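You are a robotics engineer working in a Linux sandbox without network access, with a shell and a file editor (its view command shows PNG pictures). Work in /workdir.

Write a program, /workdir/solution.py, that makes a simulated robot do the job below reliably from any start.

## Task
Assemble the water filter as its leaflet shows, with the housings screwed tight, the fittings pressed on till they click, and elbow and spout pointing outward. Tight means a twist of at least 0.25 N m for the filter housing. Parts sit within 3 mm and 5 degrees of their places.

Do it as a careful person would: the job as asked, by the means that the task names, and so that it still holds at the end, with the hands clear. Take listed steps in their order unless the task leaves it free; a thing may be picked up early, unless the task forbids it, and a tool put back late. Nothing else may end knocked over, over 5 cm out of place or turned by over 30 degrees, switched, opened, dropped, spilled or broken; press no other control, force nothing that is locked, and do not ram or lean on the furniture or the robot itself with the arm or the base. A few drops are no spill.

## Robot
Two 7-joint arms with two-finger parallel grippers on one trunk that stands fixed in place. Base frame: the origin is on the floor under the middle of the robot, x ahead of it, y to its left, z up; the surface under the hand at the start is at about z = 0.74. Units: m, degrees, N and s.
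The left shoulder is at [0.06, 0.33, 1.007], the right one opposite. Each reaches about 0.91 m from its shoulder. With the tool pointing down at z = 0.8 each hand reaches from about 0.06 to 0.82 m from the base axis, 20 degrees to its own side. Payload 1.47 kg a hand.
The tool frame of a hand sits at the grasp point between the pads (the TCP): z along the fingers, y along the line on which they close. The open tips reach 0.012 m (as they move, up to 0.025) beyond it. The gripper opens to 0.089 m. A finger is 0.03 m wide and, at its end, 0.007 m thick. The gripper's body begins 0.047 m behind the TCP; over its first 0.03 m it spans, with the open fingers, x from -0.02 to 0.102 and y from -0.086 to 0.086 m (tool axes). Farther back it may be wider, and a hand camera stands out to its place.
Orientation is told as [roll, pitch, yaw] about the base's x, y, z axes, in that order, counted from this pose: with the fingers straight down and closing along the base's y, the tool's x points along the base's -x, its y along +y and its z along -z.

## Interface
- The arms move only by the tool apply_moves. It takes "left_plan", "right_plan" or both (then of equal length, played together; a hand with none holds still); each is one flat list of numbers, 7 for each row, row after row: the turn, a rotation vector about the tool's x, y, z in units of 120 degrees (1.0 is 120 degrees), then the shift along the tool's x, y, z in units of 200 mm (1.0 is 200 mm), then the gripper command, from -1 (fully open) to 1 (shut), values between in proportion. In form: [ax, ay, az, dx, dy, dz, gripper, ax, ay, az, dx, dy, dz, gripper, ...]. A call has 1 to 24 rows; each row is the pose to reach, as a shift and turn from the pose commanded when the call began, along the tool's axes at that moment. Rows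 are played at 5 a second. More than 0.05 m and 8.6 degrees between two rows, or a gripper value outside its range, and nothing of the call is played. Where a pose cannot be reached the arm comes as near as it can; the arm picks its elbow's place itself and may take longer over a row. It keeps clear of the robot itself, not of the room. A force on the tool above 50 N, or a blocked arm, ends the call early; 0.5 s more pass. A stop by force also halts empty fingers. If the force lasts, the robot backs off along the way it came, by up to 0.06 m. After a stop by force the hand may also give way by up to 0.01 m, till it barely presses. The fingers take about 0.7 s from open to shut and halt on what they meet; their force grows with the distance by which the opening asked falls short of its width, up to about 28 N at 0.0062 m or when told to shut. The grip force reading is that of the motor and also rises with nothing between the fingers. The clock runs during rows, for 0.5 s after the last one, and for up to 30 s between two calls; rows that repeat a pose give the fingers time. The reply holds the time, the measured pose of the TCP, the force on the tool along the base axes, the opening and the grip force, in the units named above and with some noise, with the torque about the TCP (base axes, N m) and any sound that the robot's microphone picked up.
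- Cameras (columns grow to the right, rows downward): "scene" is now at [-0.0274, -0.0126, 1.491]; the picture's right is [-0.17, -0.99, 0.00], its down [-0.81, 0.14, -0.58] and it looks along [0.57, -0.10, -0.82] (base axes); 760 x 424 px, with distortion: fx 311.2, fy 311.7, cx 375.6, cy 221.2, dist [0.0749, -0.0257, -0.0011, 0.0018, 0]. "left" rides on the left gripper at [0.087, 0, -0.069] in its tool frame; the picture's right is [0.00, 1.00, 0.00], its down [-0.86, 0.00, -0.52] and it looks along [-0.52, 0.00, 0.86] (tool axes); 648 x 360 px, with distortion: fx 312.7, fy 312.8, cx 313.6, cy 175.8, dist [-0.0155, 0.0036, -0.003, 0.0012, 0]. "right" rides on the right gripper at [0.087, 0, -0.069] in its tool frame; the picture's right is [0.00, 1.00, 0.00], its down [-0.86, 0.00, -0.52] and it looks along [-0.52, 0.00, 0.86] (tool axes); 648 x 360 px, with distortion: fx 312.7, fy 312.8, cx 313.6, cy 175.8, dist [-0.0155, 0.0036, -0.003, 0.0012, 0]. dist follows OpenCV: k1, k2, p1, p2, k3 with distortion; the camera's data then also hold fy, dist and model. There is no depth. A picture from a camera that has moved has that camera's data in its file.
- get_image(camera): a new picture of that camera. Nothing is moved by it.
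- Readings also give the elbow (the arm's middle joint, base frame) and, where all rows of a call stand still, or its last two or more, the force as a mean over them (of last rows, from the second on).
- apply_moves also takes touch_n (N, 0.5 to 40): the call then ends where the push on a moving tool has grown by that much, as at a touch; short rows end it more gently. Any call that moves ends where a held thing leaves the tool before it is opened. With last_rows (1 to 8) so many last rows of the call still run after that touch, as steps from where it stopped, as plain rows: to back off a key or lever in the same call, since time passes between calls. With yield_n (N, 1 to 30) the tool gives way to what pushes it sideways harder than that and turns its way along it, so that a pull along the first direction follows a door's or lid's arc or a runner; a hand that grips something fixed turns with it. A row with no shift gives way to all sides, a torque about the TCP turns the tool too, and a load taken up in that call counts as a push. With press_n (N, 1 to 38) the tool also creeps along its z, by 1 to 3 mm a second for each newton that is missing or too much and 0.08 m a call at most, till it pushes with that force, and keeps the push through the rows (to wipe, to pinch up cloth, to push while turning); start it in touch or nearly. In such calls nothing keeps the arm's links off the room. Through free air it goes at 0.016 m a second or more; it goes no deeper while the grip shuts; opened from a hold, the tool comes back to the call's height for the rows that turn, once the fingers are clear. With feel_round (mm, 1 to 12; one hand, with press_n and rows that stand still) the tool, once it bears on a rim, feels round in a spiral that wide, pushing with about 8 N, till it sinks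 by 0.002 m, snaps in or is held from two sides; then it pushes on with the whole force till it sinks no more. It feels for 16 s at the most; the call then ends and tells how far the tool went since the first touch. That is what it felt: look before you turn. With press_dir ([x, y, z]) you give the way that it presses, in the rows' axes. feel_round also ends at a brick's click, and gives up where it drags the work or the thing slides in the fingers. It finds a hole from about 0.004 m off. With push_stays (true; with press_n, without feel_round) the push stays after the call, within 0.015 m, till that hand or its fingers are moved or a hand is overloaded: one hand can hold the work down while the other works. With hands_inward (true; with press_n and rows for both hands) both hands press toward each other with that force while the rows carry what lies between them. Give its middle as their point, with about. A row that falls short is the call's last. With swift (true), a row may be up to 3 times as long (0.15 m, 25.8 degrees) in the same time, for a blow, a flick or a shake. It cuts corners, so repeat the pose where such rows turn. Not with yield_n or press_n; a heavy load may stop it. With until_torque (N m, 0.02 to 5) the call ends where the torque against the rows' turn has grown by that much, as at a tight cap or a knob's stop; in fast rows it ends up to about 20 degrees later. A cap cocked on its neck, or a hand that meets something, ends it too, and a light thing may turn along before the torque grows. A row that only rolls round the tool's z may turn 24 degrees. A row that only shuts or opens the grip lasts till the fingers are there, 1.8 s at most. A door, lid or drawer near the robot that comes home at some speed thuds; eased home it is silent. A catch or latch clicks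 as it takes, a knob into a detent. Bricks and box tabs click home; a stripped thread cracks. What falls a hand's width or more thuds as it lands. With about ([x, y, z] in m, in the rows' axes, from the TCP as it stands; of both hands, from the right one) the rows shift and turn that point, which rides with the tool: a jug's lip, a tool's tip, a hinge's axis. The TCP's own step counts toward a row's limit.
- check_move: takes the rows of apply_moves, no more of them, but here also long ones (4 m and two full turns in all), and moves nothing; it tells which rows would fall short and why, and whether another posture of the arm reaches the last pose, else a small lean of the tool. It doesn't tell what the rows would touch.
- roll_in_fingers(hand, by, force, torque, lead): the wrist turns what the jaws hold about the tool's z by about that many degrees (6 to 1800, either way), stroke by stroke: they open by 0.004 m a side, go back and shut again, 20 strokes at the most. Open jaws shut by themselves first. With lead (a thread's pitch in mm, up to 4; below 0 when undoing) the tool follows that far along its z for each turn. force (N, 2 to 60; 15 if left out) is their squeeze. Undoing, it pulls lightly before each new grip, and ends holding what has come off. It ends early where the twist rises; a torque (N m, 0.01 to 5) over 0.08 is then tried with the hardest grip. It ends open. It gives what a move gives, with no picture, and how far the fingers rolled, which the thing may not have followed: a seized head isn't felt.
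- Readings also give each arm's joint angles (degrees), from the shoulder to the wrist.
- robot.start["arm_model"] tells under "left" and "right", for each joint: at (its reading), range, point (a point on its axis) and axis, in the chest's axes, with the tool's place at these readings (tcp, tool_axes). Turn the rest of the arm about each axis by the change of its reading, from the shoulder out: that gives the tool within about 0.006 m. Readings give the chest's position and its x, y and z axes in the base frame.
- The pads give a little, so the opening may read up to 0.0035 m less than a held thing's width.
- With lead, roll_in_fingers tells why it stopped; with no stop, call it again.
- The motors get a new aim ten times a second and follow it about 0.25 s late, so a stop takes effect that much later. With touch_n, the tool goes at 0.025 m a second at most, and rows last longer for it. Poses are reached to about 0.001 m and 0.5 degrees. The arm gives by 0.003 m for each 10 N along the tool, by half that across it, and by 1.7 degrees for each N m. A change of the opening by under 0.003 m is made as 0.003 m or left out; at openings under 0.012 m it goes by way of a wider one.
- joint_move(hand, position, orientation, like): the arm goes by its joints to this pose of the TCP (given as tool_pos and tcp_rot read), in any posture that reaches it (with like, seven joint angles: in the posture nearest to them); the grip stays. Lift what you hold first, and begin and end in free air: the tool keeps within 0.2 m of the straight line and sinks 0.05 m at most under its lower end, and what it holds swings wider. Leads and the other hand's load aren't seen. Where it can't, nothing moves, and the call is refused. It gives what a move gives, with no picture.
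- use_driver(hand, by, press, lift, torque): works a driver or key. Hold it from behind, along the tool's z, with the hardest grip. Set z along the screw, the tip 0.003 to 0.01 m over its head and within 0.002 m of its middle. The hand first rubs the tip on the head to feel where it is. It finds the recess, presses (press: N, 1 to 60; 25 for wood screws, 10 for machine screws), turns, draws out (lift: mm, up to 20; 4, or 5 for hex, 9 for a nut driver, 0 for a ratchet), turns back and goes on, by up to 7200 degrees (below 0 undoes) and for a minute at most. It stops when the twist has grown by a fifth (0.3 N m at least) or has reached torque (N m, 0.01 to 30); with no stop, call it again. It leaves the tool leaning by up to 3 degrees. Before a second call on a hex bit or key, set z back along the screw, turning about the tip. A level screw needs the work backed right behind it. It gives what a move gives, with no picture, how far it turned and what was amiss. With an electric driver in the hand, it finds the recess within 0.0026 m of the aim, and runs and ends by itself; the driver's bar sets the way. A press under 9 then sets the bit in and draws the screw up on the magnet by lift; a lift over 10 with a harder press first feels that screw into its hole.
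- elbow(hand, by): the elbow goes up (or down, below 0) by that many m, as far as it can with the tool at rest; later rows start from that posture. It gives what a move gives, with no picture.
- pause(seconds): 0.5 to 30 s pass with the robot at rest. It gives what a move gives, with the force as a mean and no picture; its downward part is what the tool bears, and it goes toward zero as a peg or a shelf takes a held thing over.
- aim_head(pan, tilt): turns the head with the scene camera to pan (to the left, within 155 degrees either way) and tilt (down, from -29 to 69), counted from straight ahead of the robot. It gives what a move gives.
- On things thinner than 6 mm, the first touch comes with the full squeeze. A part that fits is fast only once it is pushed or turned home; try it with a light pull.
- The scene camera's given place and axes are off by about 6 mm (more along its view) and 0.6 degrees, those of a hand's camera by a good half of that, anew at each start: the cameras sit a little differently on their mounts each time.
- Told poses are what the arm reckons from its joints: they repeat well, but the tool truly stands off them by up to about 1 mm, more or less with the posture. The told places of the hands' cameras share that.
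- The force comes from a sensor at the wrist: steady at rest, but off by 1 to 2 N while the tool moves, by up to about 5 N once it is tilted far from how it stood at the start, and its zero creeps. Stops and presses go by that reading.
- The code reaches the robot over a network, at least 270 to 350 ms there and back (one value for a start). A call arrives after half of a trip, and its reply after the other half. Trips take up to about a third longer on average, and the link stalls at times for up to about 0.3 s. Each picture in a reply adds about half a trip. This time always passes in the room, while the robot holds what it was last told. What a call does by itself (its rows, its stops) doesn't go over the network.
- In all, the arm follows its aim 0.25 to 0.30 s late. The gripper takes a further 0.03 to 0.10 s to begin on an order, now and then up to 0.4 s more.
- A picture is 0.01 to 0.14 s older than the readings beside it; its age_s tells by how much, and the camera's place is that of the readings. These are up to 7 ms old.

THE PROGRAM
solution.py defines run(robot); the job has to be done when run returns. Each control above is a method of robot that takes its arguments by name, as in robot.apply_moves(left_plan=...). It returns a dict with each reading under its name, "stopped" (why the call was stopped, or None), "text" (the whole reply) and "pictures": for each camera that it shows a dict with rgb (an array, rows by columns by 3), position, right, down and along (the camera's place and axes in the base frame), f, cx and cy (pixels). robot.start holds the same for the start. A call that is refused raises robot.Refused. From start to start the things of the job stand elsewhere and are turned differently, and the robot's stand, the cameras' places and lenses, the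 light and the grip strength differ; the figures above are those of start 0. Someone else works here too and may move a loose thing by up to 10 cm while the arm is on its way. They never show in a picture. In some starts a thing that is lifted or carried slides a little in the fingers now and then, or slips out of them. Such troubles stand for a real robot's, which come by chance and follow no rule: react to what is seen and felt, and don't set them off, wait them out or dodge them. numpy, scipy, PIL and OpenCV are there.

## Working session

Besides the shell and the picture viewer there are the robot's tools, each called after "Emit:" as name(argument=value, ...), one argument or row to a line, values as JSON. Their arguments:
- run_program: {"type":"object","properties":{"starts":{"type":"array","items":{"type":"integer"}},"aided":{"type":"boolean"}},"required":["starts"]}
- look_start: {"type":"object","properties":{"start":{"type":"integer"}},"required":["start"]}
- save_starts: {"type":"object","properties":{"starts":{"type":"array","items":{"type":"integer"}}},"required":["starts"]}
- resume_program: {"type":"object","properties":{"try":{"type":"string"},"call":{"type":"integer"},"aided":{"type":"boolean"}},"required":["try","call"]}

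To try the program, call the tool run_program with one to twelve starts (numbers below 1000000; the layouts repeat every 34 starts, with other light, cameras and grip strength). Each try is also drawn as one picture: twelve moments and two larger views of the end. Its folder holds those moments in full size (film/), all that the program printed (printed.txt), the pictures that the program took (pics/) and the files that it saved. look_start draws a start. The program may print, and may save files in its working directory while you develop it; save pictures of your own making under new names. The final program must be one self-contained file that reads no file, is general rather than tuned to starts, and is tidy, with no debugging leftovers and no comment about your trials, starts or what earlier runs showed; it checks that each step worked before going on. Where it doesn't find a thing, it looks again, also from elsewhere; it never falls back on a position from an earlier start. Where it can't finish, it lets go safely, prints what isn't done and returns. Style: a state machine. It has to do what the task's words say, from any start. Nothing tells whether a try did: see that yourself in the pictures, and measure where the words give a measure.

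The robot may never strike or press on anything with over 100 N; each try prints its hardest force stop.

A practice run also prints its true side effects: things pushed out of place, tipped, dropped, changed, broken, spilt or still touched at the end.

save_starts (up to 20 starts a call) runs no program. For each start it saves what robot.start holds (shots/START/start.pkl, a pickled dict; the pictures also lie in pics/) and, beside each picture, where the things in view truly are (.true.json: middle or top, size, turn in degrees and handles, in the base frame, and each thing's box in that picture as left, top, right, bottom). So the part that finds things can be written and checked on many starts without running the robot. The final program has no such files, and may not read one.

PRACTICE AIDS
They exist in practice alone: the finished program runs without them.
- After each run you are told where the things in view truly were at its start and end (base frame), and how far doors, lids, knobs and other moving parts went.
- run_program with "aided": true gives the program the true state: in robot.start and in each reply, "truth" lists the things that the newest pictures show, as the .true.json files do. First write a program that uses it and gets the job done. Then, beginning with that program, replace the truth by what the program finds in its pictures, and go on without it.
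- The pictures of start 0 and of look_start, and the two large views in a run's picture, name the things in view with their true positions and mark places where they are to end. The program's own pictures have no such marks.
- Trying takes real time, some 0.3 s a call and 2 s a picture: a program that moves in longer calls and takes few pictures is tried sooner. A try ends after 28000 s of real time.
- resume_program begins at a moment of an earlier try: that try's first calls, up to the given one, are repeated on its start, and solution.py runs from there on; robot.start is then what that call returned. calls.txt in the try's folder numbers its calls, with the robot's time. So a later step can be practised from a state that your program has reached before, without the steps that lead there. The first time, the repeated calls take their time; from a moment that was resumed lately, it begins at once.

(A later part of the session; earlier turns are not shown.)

```bash
cd /workdir && cat src/00_head.py src/10_geometry.py src/20_shapes.py src/30_kinematics.py
```

```text
"""Assembles the water filter shown on the leaflet.

The program is a state machine (see `Job`).  It builds a model of the table from the hand
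cameras, plans every pick and placement against that model, and checks each step by touch,
sound or sight before it goes on.  Lengths are in millimetres and angles in degrees; they are
converted only where the robot is called.
"""
import copy
import functools
import heapq
import itertools
from collections import Counter, defaultdict, namedtuple
from dataclasses import dataclass

import cv2
import numpy as np
from scipy import ndimage
from scipy.spatial.transform import Rotation


# --------------------------------------------------------------------------------------------
# Geometry: poses are 4 x 4 matrices, and most helpers also take stacks of them
# --------------------------------------------------------------------------------------------

X, Y, Z = np.eye(3)


def frame(rotation=np.eye(3), origin=(0, 0, 0)):
    rotation, origin = np.asarray(rotation, float), np.asarray(origin, float)
    pose = np.zeros(np.broadcast_shapes(rotation.shape[:-2], origin.shape[:-1]) + (4, 4))
    pose[..., :3, :3], pose[..., :3, 3], pose[..., 3, 3] = rotation, origin, 1
    return pose


def shift(x=0, y=0, z=0):
    return frame(origin=np.stack(np.broadcast_arrays(x, y, z), -1))


def spin(vector):
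    """The pose that turns about the origin by a rotation vector."""
    vector = np.asarray(vector, float)
    matrix = Rotation.from_rotvec(vector.reshape(-1, 3), degrees=True).as_matrix()
    return frame(matrix.reshape(vector.shape[:-1] + (3, 3)))


def turn(axis, angle):
    return spin(np.multiply.outer(angle, axis))


def inverse(pose):
    return np.linalg.inv(pose)


def moved(pose, points):
    return np.asarray(points, float) @ np.swapaxes(pose[..., :3, :3], -1, -2) + pose[..., None, :3, 3]


def point_of(pose, point):
    return pose[..., :3, :3] @ np.asarray(point, float) + pose[..., :3, 3]


def raised(pose, height):
    return shift(z=height) @ pose


def norm(vectors):
    return np.linalg.norm(vectors, axis=-1)


def unit(vectors):
    return vectors / np.maximum(norm(vectors), 1e-9)[..., None]


def angle_between(a, b):
    return np.degrees(np.arccos(np.clip(np.sum(unit(a) * unit(b), -1), -1, 1)))


def rotation_vector(pose):
    vector = Rotation.from_matrix(pose[..., :3, :3].reshape(-1, 3, 3)).as_rotvec(degrees=True)
    return vector.reshape(pose.shape[:-2] + (3,))


def swing(a, b):
    """The smallest rotation that takes direction a to direction b."""
    axis = np.cross(a, b)
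    if norm(axis) < 1e-9:
        axis = np.cross(a, X if abs(a[0]) < 0.9 else Y)
    return turn(unit(axis), angle_between(a, b))


def turned_about(pose, rotation, pivot):
    return frame(origin=pivot) @ rotation @ frame(origin=-np.asarray(pivot)) @ pose


def blend(start, end, shares):
    """Poses on the straight way from one pose to another."""
    step = inverse(start) @ end
    return start @ frame(spin(np.outer(shares, rotation_vector(step)))[:, :3, :3],
                         np.outer(shares, step[:3, 3]))


def azimuth_of(vector):
    return np.degrees(np.arctan2(vector[..., 1], vector[..., 0]))


def heading(pose):
    return azimuth_of(pose[..., 0])


def tilt(pose):
    return angle_between(pose[..., :3, 2], Z)


def wrapped(angle):
    return (angle + 180) % 360 - 180


def grid(*axes):
    return np.stack(np.meshgrid(*axes, indexing="ij"), -1).reshape(-1, len(axes)).astype(float)


def robust_step(slope, target, weight, values):
    """The robust least-squares step of some values, which are counted in spreads about zero."""
    step = np.zeros(len(values))
    for scale in (2.0, 1.0, 0.6, 0.6):
        robust = weight / (1 + ((slope @ step - target) / scale) ** 2)
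        step = np.linalg.solve(slope.T @ (slope * robust[:, None]) + np.eye(len(values)), slope.T @ (robust * target) - values)
    return step


def circle(count):
    angles = np.arange(count) * 2 * np.pi / count
    return np.stack([np.cos(angles), np.sin(angles), 0 * angles], 1)


# --------------------------------------------------------------------------------------------
# Shapes of the things on the table, each built of rods and slabs
# --------------------------------------------------------------------------------------------

TABLE, TABLE_SIZE = 740.0, (790, 1240)
Solid = namedtuple("Solid", "pose half is_round bore colour")


def rod(radius, bottom, top, colour, pose=np.eye(4), bore=0.0):
    return Solid(pose @ shift(z=(bottom + top) / 2), np.array([radius, radius, (top - bottom) / 2]), True, bore, colour)


def slab(length, width, bottom, top, colour, pose=np.eye(4)):
    return Solid(pose @ shift(z=(bottom + top) / 2), np.array([length, width, top - bottom]) / 2, False, 0.0, colour)


def gap_to(solid, pose, points):
    """Signed distances of points from a solid that belongs to a body at this pose."""
    place = pose @ solid.pose
    local = np.abs((points - place[:3, 3]) @ place[:3, :3])
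    if solid.is_round:
        radial = np.hypot(local[..., 0], local[..., 1])
        sides = [np.maximum(radial - solid.half[0], solid.bore - radial) if solid.bore else radial - solid.half[0],
                 local[..., 2] - solid.half[2]]
    else:
        sides = [local[..., i] - solid.half[i] for i in range(3)]
    return np.sqrt(sum(np.maximum(side, 0) ** 2 for side in sides)) + np.minimum(np.maximum.reduce(sides), 0)


def ray_entry(solid, pose, origin, directions):
    """How far along each direction a ray from the origin enters the solid; infinite on a miss."""
    place = pose @ solid.pose
    start, way = (origin - place[:3, 3]) @ place[:3, :3], directions @ place[:3, :3] + 1e-12
    ends = (np.array([-solid.half, solid.half]) - start)[:, None] / way
    enter, leave = ends.min(0), ends.max(0)
    if not solid.is_round:
        enter, leave = enter.max(1), leave.min(1)
        return np.where((enter < leave) & (leave > 0), enter, np.inf)
    square = np.sum(way[:, :2] ** 2, 1)
    nearest = -(way[:, :2] @ start[:2]) / square
    miss = start[:2] @ start[:2] / square - nearest ** 2
    outer, inner = (np.sqrt(np.maximum(r ** 2 / square - miss, 0)) for r in (solid.half[0], solid.bore))
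    enter, leave = np.maximum(enter[:, 2], nearest - outer), np.minimum(leave[:, 2], nearest + outer)
    enter = np.where(np.abs(enter - nearest) < inner, nearest + inner, enter)
    return np.where((enter < leave) & (leave > 0), enter, np.inf)


def skin(solid, spacing):
    """Points on the surface of a solid, in the frame of its body."""
    def steps(half):
        return np.linspace(-half, half, int(np.ceil(2 * half / spacing)) + 1)

    if solid.is_round:
        radius, height = solid.half[0], solid.half[2]
        rings = [(radius, z) for z in steps(height)]
        rings += [(r, z) for r in np.arange(radius - spacing, solid.bore, -spacing) for z in (-height, height)]
        points = np.vstack([circle(max(6, int(2 * np.pi * r / spacing))) * r + z * Z for r, z in rings])
    else:
        points = grid(*map(steps, solid.half))
        points = points[np.isclose(np.abs(points), solid.half).any(1)]
    return moved(solid.pose, points)


def hull(solid):
    """Points that span a solid, in the frame of its body."""
    if solid.is_round:
        return moved(solid.pose, np.vstack([circle(24) + Z, circle(24) - Z]) * solid.half)
    return moved(solid.pose, grid(*[np.linspace(-half, half, 2 + int(half / 25)) for half in solid.half]))


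def outline(solid, eye, spacing):
    """Points and directions of the edges that a solid may show to an eye, in its body's frame."""
    def steps(half):
        count = max(1, min(40, int(2 * half / spacing)))
        return ((np.arange(count) + 0.5) / count * 2 - 1) * half

    eye, pieces = point_of(inverse(solid.pose), eye), []
    if solid.is_round:
        radius, height = solid.half[0], solid.half[2]
        if height > 1:
            aside = np.degrees(np.arccos(min(1, radius / max(norm(eye[:2]), 1e-6))))
            for angle in azimuth_of(eye) + np.array([-aside, aside]):
                pieces.append((moved(turn(Z, angle), grid([radius], [0], steps(height))), Z))
        for r, z in itertools.product({radius, solid.bore} - {0}, (-height, height)):
            ring = circle(int(np.clip(2 * np.pi * r / spacing, 6, 60)))
            pieces.append((ring * r + z * Z, np.cross(Z, ring)))
    else:
        for axis in range(3):
            spans = [steps(half) if i == axis else (-half, half) for i, half in enumerate(solid.half)]
            pieces.append((grid(*spans), np.eye(3)[axis]))
    points = np.vstack([points for points, _ in pieces])
    ways = np.vstack([np.broadcast_to(way, points.shape) for points, way in pieces])
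    return moved(solid.pose, points), ways @ solid.pose[:3, :3].T


BASE_TOP = 36.0
COLLARS = [(-87, 32), (0, 32), (87, 32)]
STUDS = {"elbow": (-105, -50), "gauge": (-40, -50), "knob": (35, -50), "spout": (105, -50)}
STUD_HEIGHT = 14.0
SPOUT_HOLDER = shift(-10, -74, 8)
SPOUT_BEND = [rod(6, -6, 6, "chrome", shift(35, 0, 135) @ turn(Y, angle) @ shift(-35)) for angle in range(9, 180, 18)]

SHAPES = {
    "ring": [rod(28.4, 0, 5.4, "red", bore=23.7)],
    "sediment": [rod(18.8, 0, 100, "white")],
    "carbon": [rod(18.8, 0, 100, "black")],
    "resin": [rod(18.8, 0, 100, "orange")],
    "plug": [rod(17.7, 12, 16.2, "green"), rod(4.7, 0, 12, "green"), rod(7.6, 16.2, 30, "green")],
    "housing": [rod(26.1, 0, 93, "glass"), rod(28, 93, 115, "blue"), rod(26, 115, 124, "glass")],
    "gauge": [rod(17, 34, 34.3, "white"), rod(17, 21, 34, "chrome"), rod(8, 0, 21, "chrome")],
    "knob": [rod(13.7, 0, 24, "blue"), rod(4.5, -0.15, 0.05, "black")],
    "elbow": [rod(10, 0, 32, "grey"), rod(7.5, 6, 34, "grey", shift(z=23) @ turn(Y, 90))],
    "spout": [rod(6, 30, 135, "chrome"), rod(10, 0, 30, "chrome"), *SPOUT_BEND, rod(6, 123, 135, "chrome", shift(70))],
    "base": [slab(279, 149, 0, BASE_TOP, "white"),
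             *[rod(22.4, BASE_TOP, BASE_TOP + 19.3, "white", shift(*at), bore=20) for at in COLLARS],
             *[rod(17, BASE_TOP, BASE_TOP + 0.1, colour, shift(*at)) for colour, at in zip(("black", "orange"), COLLARS[1:])],
             *[rod(5, BASE_TOP, BASE_TOP + 26, "white", shift(*at)) for at in COLLARS],
             *[rod(radius, BASE_TOP, BASE_TOP + STUD_HEIGHT, "chrome", shift(*at))
               for radius, at in zip((4.5, 3.5, 4, 5), STUDS.values())]],
    "ring board": [slab(269, 239, 0, 8, "teal"), slab(32, 180, 8, 22, "teal", shift(-4.5)),
                   *[slab(7, 60, 8, 16, "teal", shift(x, y)) for x in (-104, -76) for y in (-87, 0, 87)]],
    "spout board": [slab(269, 239, 0, 8, "teal"), rod(13, 0, 26, "teal", SPOUT_HOLDER, bore=10),
                    *[rod(4, 8, 20, "teal", shift(-95, y)) for y in (-70, 0, 70)]],
    "leaflet": [slab(3, 430, 0, 318, "paper", turn(Y, 31.5)), slab(166, 430, 0, 2, "paper", shift(83))],
}
# From close up, a housing also shows its collars, its inner wall and the edges of its far side.
CLOSE_UPS = {"housing": [rod(26.1, 13, 87, "clear"), rod(27.3, 0, 13, "clear"), rod(23.3, 0, 120, "clear"),
                         rod(27.3, 87, 120, "clear"), rod(24, 123.9, 124, "clear"), rod(28.1, 93, 115, "blue", bore=27)]}
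FURNISHINGS = ("leaflet", "base", "ring board", "spout board")
FLAT, FREE = np.array([1.0, 1, 0, 0, 0, 1]), np.ones(6)


def whole_skin(solids):
    return np.vstack([skin(solid, 6 if max(solid.half) < 100 else 25) for solid in solids])


SKINS = {kind: whole_skin(solids) for kind, solids in SHAPES.items()}


class Body:
    """A thing in the robot's model of the table.  `freedom` tells along and about which axes
    its pose may be uncertain."""

    def __init__(self, kind, pose, solids=None, freedom=FREE):
        self.kind, self.pose = kind, pose
        self.freedom = FLAT if kind in FURNISHINGS else freedom
        self.solids = solids or SHAPES[kind]
        self.skin = whole_skin(self.solids) if solids else SKINS[kind]
        self.middle, self.half = (self.skin.max(0) + self.skin.min(0)) / 2, np.ptp(self.skin, axis=0) / 2
        self.reach = norm(self.skin - self.middle).max()

    def at(self, pose, freedom=None):
        """A copy of the body at another pose."""
        other = copy.copy(self)
        other.pose, other.freedom = pose, self.freedom if freedom is None else freedom
        return other

    @property
    def centre(self):
        return point_of(self.pose, self.middle)

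    @property
    def bottom(self):
        return moved(self.pose, self.skin)[:, 2].min()

    def faces(self, end):
        """Which points of the skin look along the body's axis, or against it."""
        return self.gap(moved(self.pose, self.skin + end * Z)) > 0.3

    def gap(self, points):
        return np.min([gap_to(solid, self.pose, points) for solid in self.solids], 0)

    def ball_gaps(self, balls, far):
        """The gap to each of an array of balls; those that are surely far off count as `far`."""
        boxed = np.abs((balls[..., :3] - self.centre) @ self.pose[:3, :3]) - self.half
        near = (boxed < (balls[..., 3:] + far)).all(-1)
        gaps = np.full(near.shape, float(far))
        gaps[near] = np.minimum(self.gap(balls[near][:, :3]) - balls[near][:, 3], far)
        return gaps

    def hides(self, eye, points):
        """Which of the points the body hides from an eye."""
        rays, hidden = unit(points - eye), np.zeros(len(points), bool)
        near = norm(np.cross(rays, self.centre - eye)) < self.reach + 3
        if near.any():
            entry = np.min([ray_entry(solid._replace(half=solid.half - 0.1, bore=solid.bore and solid.bore + 0.1),
                                      self.pose, eye, rays[near]) for solid in self.solids if solid.colour != "clear"], 0)
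            hidden[near] = entry < norm(points[near] - eye) - 0.3
        return hidden


# --------------------------------------------------------------------------------------------
# The robot's own shape and joints
# --------------------------------------------------------------------------------------------

FULL_OPENING = 89.0
TOOL_DOWN = frame(np.diag([-1.0, 1.0, -1.0]))
CAMERA_IN_TOOL = shift(86.7, 0, -69.6) @ turn(Y, -31.13) @ turn(Z, 90)


def tip_depth(opening):
    """How far the finger tips stand beyond the TCP: the fingers swing on links."""
    return np.sqrt(55 ** 2 - (opening / 2 - 9) ** 2) - 29.2


def balls(points, radius):
    points = np.atleast_2d(np.asarray(points, float))
    return np.c_[points, np.full(len(points), float(radius))]


def finger_balls(opening):
    """The pads of both fingers as rows of (x, y, z, radius) in the tool frame."""
    inner, tip = opening / 2, tip_depth(opening)
    across = np.linspace(-14, 14, 5)
    finger = np.vstack([balls(grid(across, [inner + 1, inner + 6], tip - np.array([1, 8, 15])), 1),
                        balls(grid(across[::2] * 0.75, [inner + 5], tip - np.array([23, 31, 39])), 5)])
    return np.vstack([finger, finger * (1, -1, 1, 1)])


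def palm_balls(opening):
    """The rest of the hand, with a margin: finger links, body, camera and wrist."""
    inner, tip = opening / 2, tip_depth(opening)
    links = np.vstack([balls(grid([-6, 6], [inner + 9], [tip - 48]), 9),
                       balls([(0, inner + 16, tip - 58), (0, inner + 25, tip - 68),
                              (0, inner + 32, tip - 80), (0, inner / 2 + 38, -88)], 10)])
    return np.vstack([links, links * (1, -1, 1, 1),
                      balls(grid([-12, 0, 12], np.linspace(-42, 42, 7), [-57]), 10),
                      balls(grid([0], [-27, 0, 27], [-80]), 25),
                      balls(grid([0], [-18, 18], [-108]), 32),
                      balls(grid([0], [-8, 8], [-140]), 38),
                      balls(grid([0], [0], [-170, -200, -230]), 40),
                      balls(grid([-46], [-8, 8], [-94, -108]), 14),
                      balls(grid([93], [-10, 10], [-82]), 20),
                      balls([(70, 0, -100), (48, 0, -114)], 16)]) + (0, 0, 0, 3)


@functools.cache
def hand_balls(opening):
    return np.vstack([finger_balls(opening), palm_balls(opening)])


def finger_body(tool, opening):
    """The fingers as they stand in their own camera's way, drawn a little too large."""
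    tip = tip_depth(opening)
    return Body("fingers", tool, [slab(33, thick, tip - back, tip - front, "black", shift(y=side * (opening + thick) / 2))
                                  for thick, back, front in ((9, 17, -1.5), (12, 38, 15), (21, 75, 37)) for side in (-1, 1)])


def placed_balls(poses, local):
    """Balls given in a frame, for each of a stack of poses of that frame."""
    centres = moved(poses, local[..., :3])
    return np.concatenate([centres, np.broadcast_to(local[..., 3:], centres.shape[:-1] + (1,))], -1)


class Chain:
    """Forward and inverse kinematics of one arm, with the elbow kept over the shoulder."""

    SOLVED = [0, 1, 3, 4, 5, 6]

    def __init__(self, start, side):
        model = start["arm_model"][side]
        chest = frame(np.transpose(start["chest axes"]), 1000 * np.array(start["chest position"]))
        self.zero = np.array(model["at"], float)
        self.limits = np.array(model["range"], float)
        self.points = moved(chest, 1000 * np.array(model["point"]))
        self.axes = unit(np.array(model["axis"]) @ chest[:3, :3].T)
        self.tool = chest @ frame(Rotation.from_matrix(np.transpose(model["tool_axes"])).as_matrix(),
                                  1000 * np.array(model["tcp"]))
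        self.shoulder = self.points[0]

    def forward(self, joints):
        """Tool poses, joint points and joint axes for a stack of joint angles."""
        change = np.radians(np.atleast_2d(joints) - self.zero)
        rotation, origin = np.tile(np.eye(3), (len(change), 1, 1)), np.zeros((len(change), 3))
        points, axes = [], []
        for point, axis, angle in zip(self.points, self.axes, change.T[:, :, None, None]):
            cross = np.cross(np.eye(3), axis)
            points.append(rotation @ point + origin)
            axes.append(rotation @ axis)
            rotation = rotation @ (np.eye(3) + np.sin(angle) * cross + (1 - np.cos(angle)) * (cross @ cross))
            origin = points[-1] - rotation @ point
        return frame(rotation, origin) @ self.tool, np.stack(points, 1), np.stack(axes, 1)

    def descend(self, goals, joints, rounds=14):
        """Damped least squares from the given joint angles; also returns the miss in mm."""
        joints = np.array(np.broadcast_to(joints, (len(goals), 7)), float)
        for _ in range(rounds + 1):
            tools, points, axes = self.forward(joints)
            miss = np.c_[goals[:, :3, 3] - tools[:, :3, 3],
                         200 * np.radians(rotation_vector(goals @ inverse(tools)))]
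            slope = np.concatenate([np.cross(axes, tools[:, None, :3, 3] - points), 200 * axes], 2)
            slope = slope[:, self.SOLVED]
            step = np.linalg.solve(slope @ slope.swapaxes(1, 2) + 60 * np.eye(6), slope @ miss[..., None])[..., 0]
            step[:, :5] *= np.minimum(1, 0.5 / np.abs(step[:, :5]).max(1, initial=1e-9))[:, None]
            joints[:, self.SOLVED] += np.degrees(step)
            joints[:, 3] = np.clip(joints[:, 3], 28, 180)
        return joints, norm(miss)

    def strain(self, joints, miss=0.0):
        """How awkward a posture is; infinite where it should not be used."""
        bend, roll, wrist, twist = joints[..., 3], *np.abs(np.moveaxis(joints[..., 4:], -1, 0))
        excess = [(62 - bend) / 10, (bend - 150) / 10, (roll - 90) / 20, (35 - wrist) / 10,
                  (twist - 145) / 12, (joints[..., 5] - 125) / 15]
        usable = ((joints > self.limits[:, 0] + 6) & (joints < self.limits[:, 1] - 6)).all(-1)
        usable &= (miss < 1) & (bend > 40) & (wrist > 12) & (roll < 140) & (np.abs(joints[..., 0]) < 110)
        return np.where(usable, np.sum(np.maximum(excess, 0) ** 2, 0), np.inf)

    def solve(self, goals):
        """The easiest posture for each of a stack of tool poses, and its strain."""
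        best, strain = np.zeros((len(goals), 7)), np.full(len(goals), np.inf)
        wrist = goals[:, :3, 3] - 247 * goals[:, :3, 2] - self.shoulder
        for bend in (70, -40):
            todo = np.flatnonzero((strain > 1) & (norm(wrist) < 730) & ((bend > 0) | (goals[:, 2, 2] > -0.93)))
            if len(todo) == 0:
                continue
            seed = np.tile([0.0, 10, 0, 110, 0, bend, 0], (len(todo), 1))
            seed[:, 0] = azimuth_of(wrist[todo]) * np.sign(self.axes[0, 2])
            tools, _, axes = self.forward(seed)
            seed[:, 6] = heading(inverse(tools) @ goals[todo]) * np.sum(axes[:, 6] * tools[:, :3, 2], 1)
            joints, miss = self.descend(goals[todo], seed)
            joints = wrapped(joints)
            found = self.strain(joints, miss)
            better = found < strain[todo]
            best[todo[better]], strain[todo[better]] = joints[better], found[better]
        return best, strain

    def bulk(self, joints):
        """Upper arm, forearm, wrist and hand as large balls, for a stack of postures."""
        tools, points, axes = self.forward(joints)
        shoulder, elbow, wrist = points[:, 0], points[:, 3], points[:, 5]
        bend = wrist + axes[:, 4] * np.sum((elbow - wrist) * axes[:, 4], 1)[:, None] * 0.7
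        motor, flange = wrist + 42 * np.sign(self.shoulder[1]) * axes[:, 5], point_of(tools, (0, 0, -247))
        runs = [(shoulder, elbow, 4, 68), (elbow, bend, 3, 62), (bend, wrist, 5, 56), (motor - 110 * axes[:, 4], motor, 2, 50),
                (wrist, flange, 2, 58), (flange, point_of(tools, (30, 0, -20)), 3, 95)]
        return np.stack([np.c_[a + (b - a) * share, np.full(len(a), radius)]
                         for a, b, count, radius in runs for share in np.linspace(0, 1, count + 1)[1:]], 1)


def looking_at(target, distance, azimuth, lean):
    """The tool pose whose camera looks at a point, leaning from the vertical toward an azimuth."""
    tool = turn(Z, azimuth) @ turn(Y, 31.13 - np.asarray(lean)) @ TOOL_DOWN
    camera = tool @ CAMERA_IN_TOOL
    return frame(origin=np.asarray(target) - point_of(camera, (0, 0, distance))) @ tool
```

```bash
cd /workdir && cat src/80_job.py | head -300
```

```text
# --------------------------------------------------------------------------------------------
# The state machine
# --------------------------------------------------------------------------------------------

# For the left arm: the point looked at, the camera's distance, its azimuth and its lean.
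OVERVIEWS = [((600, 380), 470, 30, 36), ((570, 370), 440, 82, 33), ((440, 300), 440, 180, 33),
             ((590, 160), 440, -90, 33), ((700, 90), 440, -60, 27)]
MOST_MISHAPS, MOST_VIEWS = 50, 24
EMPTY_WIDTH, SCREW_OPENING, PLUG_TIP = 2.5, 68.0, 102.0
SNUG, TIGHT, TIGHT_ENOUGH = 0.15, 0.5, 0.35  # twists in N m


@dataclass
class Screwing:
    """A housing that is being screwed on: the foot of its axis, the tool's pose at the start of
    a stroke as seen from there, the angle of a stroke, and the angle turned so far."""
    step: Step
    foot: np.ndarray
    grip: np.ndarray
    stroke: float
    turned: float = 0.0
    strokes: int = 0


class Job:
    """Each state is a method that does one thing, checks it, and returns the next state.

    survey -> decide, and from there by one of these ways back to decide:
        hunt
        inspect
        reach -> grasp -> carry -> align -> insert (-> press) -> release (-> check)
        replan -> carry -> ...
        tamp -> check
        straddle -> stroke <-> tighten -> withdraw
    or at last (give_up ->) finish.  A mishap in any state leads through `recover` to `decide`.
    """

    def __init__(self, robot):
        self.robot, self.arms = robot, [Arm(robot, side) for side in ("left", "right")]
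        self.arms[0].other, self.arms[1].other = self.arms[::-1]
        self.views = [View(arm.camera, robot.start["pictures"][arm.side], arm.width) for arm in self.arms]
        self.scene = self.foreman = self.task = self.screwing = None
        self.arm, self.way_out = self.arms[0], None  # the arm at work, and where it can draw back to
        self.as_taken = self.in_hand = None  # the held part's pose in the tool: as gripped, as last seen
        self.idle_force, self.tries = np.zeros(3), 0
        self.seated, self.secured = {}, set()  # the part of each step; those screwed or clicked on
        self.searched, self.rounds, self.misses, self.mishaps = defaultdict(list), Counter(), Counter(), 0
        self.inspected = None  # how things stood at the last inspection

    def run(self, state):
        while state:
            try:
                state = state()
            except (Mishap, self.robot.Refused) as mishap:
                self.mishaps += 1
                print(f"While in '{state.__name__}': {mishap}")
                state = self.recover if self.mishaps < MOST_MISHAPS + 10 else None
        self.report()

    # ---- Helpers

    def is_seated(self, step):
        return step in self.seated and self.seated[step] in self.scene.mounted

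    def is_done(self, step):
        return self.is_seated(step) and (step.kind not in ("housing", *FITTINGS) or self.seated[step] in self.secured)

    def open_steps(self):
        """The steps of the earliest stage that is not complete."""
        steps = [step for step in STEPS if not self.is_done(step)]
        return [step for step in steps if step.stage == steps[0].stage]

    def note_seated(self, step, body, sunk=0.0):
        self.scene.mount(body, raised(step.seat, -sunk))
        self.seated[step] = body

    def travel(self, arm, joints, opening=None):
        """Takes an arm to a posture by a free way, with the other arm parked.  The fingers close to
        a new opening before they leave, or open to it when they are there."""
        if np.abs(arm.other.joints - arm.other.parked).max() > 25 and joints is not arm.parked:
            self.travel(arm.other, arm.other.parked)
        self.arm, self.way_out, opening = arm, None, opening or arm.opening
        arm.set_opening(min(opening, arm.opening))
        spheres, loaded = hand_balls(round(arm.width)), self.scene.held is not None and arm is self.task.arm
        if loaded:
            spheres = np.vstack([spheres, load_balls(self.scene.held.kind, self.in_hand)])
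        stretches = Planner(self.scene, arm).stretches(joints, spheres, loaded)
        if stretches is None:
            raise Mishap(f"the {arm.side} arm has no free way")
        for posture, narrow in stretches:
            start = arm.pose
            if not narrow:
                arm.swing_to(posture)
            elif not arm.follow(arm.way_to(posture), touch_n=10):
                self.way_out = start
                raise Mishap(f"the {arm.side} hand met something on its way")
        arm.set_opening(opening)

    def view_of(self, target, distance, earlier):
        """A view of a point from another side than some earlier ones, or None if no hand gets there."""
        for arm in sorted(self.arms, key=lambda arm: span(arm, target)):
            move = Planner(self.scene, arm).best_view(target, distance, earlier)
            if np.isfinite(move.cost):
                self.travel(arm, move.joints)
                return arm.look()
        return None

    def lose(self, body):
        self.scene.lose(body)
        self.searched[body.kind], self.views = [], []

    def next_lookout(self, kind):
        """The next place at which to look for a missing thing: the hints, then all over the table."""
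        searched = self.searched[kind]
        sweep = grid((440, 660), self.scene.table[:, 1].mean() + np.arange(-480, 481, 240), [TABLE + 20])
        sweep = sweep[np.argsort(norm(sweep - searched[0]))] if searched else sweep
        places = [(hint, 70) for hint in self.scene.hints.get(kind, []) if len(searched) < 12] + [(place, 120) for place in sweep]
        return next((place for place, apart in places if all(norm((place - other)[:2]) > apart for other in searched)), None)

    def see_base(self, view, step, *but):
        """The base's pose as a close view of a seat shows it."""
        pose = self.scene.sight_base(view, step.seat, *but)
        if pose is None:
            self.lose(self.scene.base)
            raise Mishap("the base is not where it was")
        return pose

    def tool_at(self, height):
        """The tool pose that holds the part at a height over its goal."""
        return raised(self.task.goal, height) @ inverse(self.in_hand)

    def height(self):
        """How far the held part is over its goal."""
        return (self.arm.pose @ self.in_hand - self.task.goal)[2] @ (*self.task.body.middle, 1)

    def mind_grip(self):
        if self.arm.width < EMPTY_WIDTH:
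            raise Mishap(f"the {self.task.body.kind} slipped out of the fingers")

    # ---- Finding things

    def survey(self):
        """Looks over the table with both hand cameras and builds the model of it."""
        for arm in self.arms:
            arm.other.swing_to(arm.other.parked)
            for (x, y), distance, azimuth, lean in OVERVIEWS:
                arm.swing_to(arm.posture(looking_at((x, arm.sign * y, TABLE), distance, arm.sign * azimuth, lean)))
                self.views.append(arm.look())
        cameras = [arm.camera for arm in self.arms]
        for camera in cameras:
            own = [view for view in self.views if view.camera is camera]
            place_mount(camera, own)
            find_wood(camera, own)
        reconcile(self.views, cameras)
        for view in self.views:
            view.weigh_colours()
        self.scene = Scene(find_table(self.views))
        self.foreman = Foreman(self.scene, self.arms)
        self.scene.take_stock(self.views)
        return self.decide

    def hunt(self):
        """Looks for a missing thing at one more place, from several sides."""
        kind, target = next((kind, place) for kind in self.scene.missing() if (place := self.next_lookout(kind)) is not None)
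        self.searched[kind].append(target)
        for _ in range(3):
            eyes = [view.eye for view in self.views if norm(view.eye - target) < 480]
            if view := self.view_of(target, 420 if kind in FURNISHINGS else 330, eyes):
                self.views = [*self.views[1 - MOST_VIEWS:], view]
        if self.views:
            self.scene.take_stock(self.views)
        return self.decide

    def exposed(self):
        """The steps whose parts stand on the base with nothing yet to hold them."""
        topmost = {tuple(step.seat[:2, 3]): step for step in filter(self.is_seated, STEPS)}
        return [step for step in topmost.values() if step.kind in (*CARTRIDGES, "plug")]

    def inspect(self):
        """Makes sure that the cartridges and plugs are still in place before they are covered."""
        view, steps = None, self.exposed()
        for step in steps[1:] + steps[:1]:
            body = self.seated[step]
            if view is None or clearness(view, body, self.scene.without(body)) < 1.1:
                view = self.view_of(body.centre, 280, [])
                if view is None:
                    continue
                self.see_base(view, step)
            if not self.scene.confirm(body, view, FREE / 2):
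                self.lose(body)
                raise Mishap(f"the {body.kind} has left its seat")
        return self.decide

    # ---- Choosing

    def adopt(self, step):
        """Counts a part as seated if it is seen at the seat of a step."""
        seat = self.foreman.seat(step)
        for body in self.scene.loose():
            if body.kind == step.kind and step.kind not in FITTINGS:
                offset, lean = body.centre - point_of(seat, body.middle), tilt(body.pose)
                sunk = THREAD_DEPTH * (step.kind == "housing")
                if norm(offset[:2]) < 3 and -3 - sunk < offset[2] < 2.5 and min(lean, 180 - lean if step.kind in TWO_ENDED else lean) < 4:
                    self.note_seated(step, body, np.clip(-offset[2], 0, sunk))
                    return

    def decide(self):
        """Chooses what to do next."""
        def urgency(step):
            nearness = min(span(arm, self.foreman.seat(step)[:3, 3]) for arm in self.arms)
            return len(self.foreman.blockers(step)), step.kind != "spout", nearness

        if self.mishaps >= MOST_MISHAPS:
            return self.give_up
        if self.scene.held:
            return self.replan
        missing = self.scene.missing()
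        if any(self.next_lookout(kind) is not None for kind in missing):
            return self.hunt
        if "base" in missing:
            return self.search_again(["base"])
        for step in self.open_steps():
            if not self.is_seated(step):
                self.adopt(step)
        steps = sorted(self.open_steps(), key=urgency, reverse=True)
        if any(map(self.is_seated, steps)):
            return self.straddle
        if steps and steps[0].stage > 3 and self.inspected != (progress := (steps[0].stage, len(self.secured), self.mishaps)):
            self.inspected = progress
            return self.inspect
        # A part that was put on a seat and is missing may still be there.
        ready = [step for step in steps if step not in self.seated or step.kind not in missing]
        for step in ready:
            if task := self.foreman.tamping(step) or self.foreman.task_for(step):
                self.task = task
                return self.reach if task.plan.pick else self.tamp
        for step in ready:
            if task := self.foreman.making_room(step, self.rounds[step.kind] > 1):
                self.task = task
                return self.reach
        return self.search_again([step.kind for step in steps]) if steps else self.finish

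    def search_again(self, kinds):
        """The state that looks afresh for the things of one of some kinds, if that is worth it."""
        kind = min(kinds, key=lambda kind: self.rounds[kind])
        self.rounds[kind] += 1
        if self.rounds[kind] > 3:
            return self.give_up
        if not self.scene.settle(kind):
            self.searched[kind] = []
            for body in self.scene.loose():
                if body.kind == kind:
                    self.lose(body)
        return self.decide

    def replan(self):
        """Chooses anew where to take the held part."""
        self.tries += 1
        self.foreman.spoiled[slant_of(self.task.plan.grasp)] += self.tries == 1
        grasp = self.task.plan.grasp._replace(tool=inverse(self.in_hand))
        step = self.task.step if self.scene.all_of("base") else None
        task = self.foreman.task_with(self.task.arm, step, grasp, self.tries)
        if task is None or self.tries > 8:
            return self.lay_down
        self.task = task
        return self.carry

    # ---- Moving a part

    def reach(self):
        """Brings the hand over the part and makes sure that all is still as planned."""
        arm, body, plan = self.task.arm, self.task.body, self.task.plan
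        self.foreman.barred.append(plan.pick.tool)
        self.travel(arm, plan.pick.joints, plan.grasp.opening)
        view, before = arm.look(), body.pose
        gone = [other for other in self.scene.vanished(view) if other is not body]
        gone += [] if self.scene.confirm(body, view, body.freedom * (1, 1, 0.25, 0.3, 0.3, 1)) else [body]
        for other in gone:
            self.lose(other)
        tool = body.pose @ inverse(before) @ plan.pick.tool
        if gone or not within(tool, plan.pick.tool, 6, 7):
            raise Mishap(f"things near the {body.kind} are not where they were")
        self.task.plan = plan._replace(pick=plan.pick._replace(tool=tool))
        return self.grasp

    def grasp(self):
        """Closes the fingers on the part and lifts it.  For a ring the tips go down till they touch."""
        arm, body, plan = self.task.arm, self.task.body, self.task.plan
        self.way_out, self.views = backed(plan.pick.tool, HOVER), []
        arm.move(self.way_out)
        if body.kind == "ring":
            arm.feel(raised(plan.pick.tool, -3.5), 3)
        elif not arm.feel(plan.pick.tool, 5):
            arm.move(backed(arm.pose, 1))
        if not within(arm.pose, plan.pick.tool, 4.5, 3):
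            raise Mishap(f"the hand met something on its way to the {body.kind}")
        arm.set_opening(0)
        if not -3.5 < arm.width - plan.grasp.width < 5:
```

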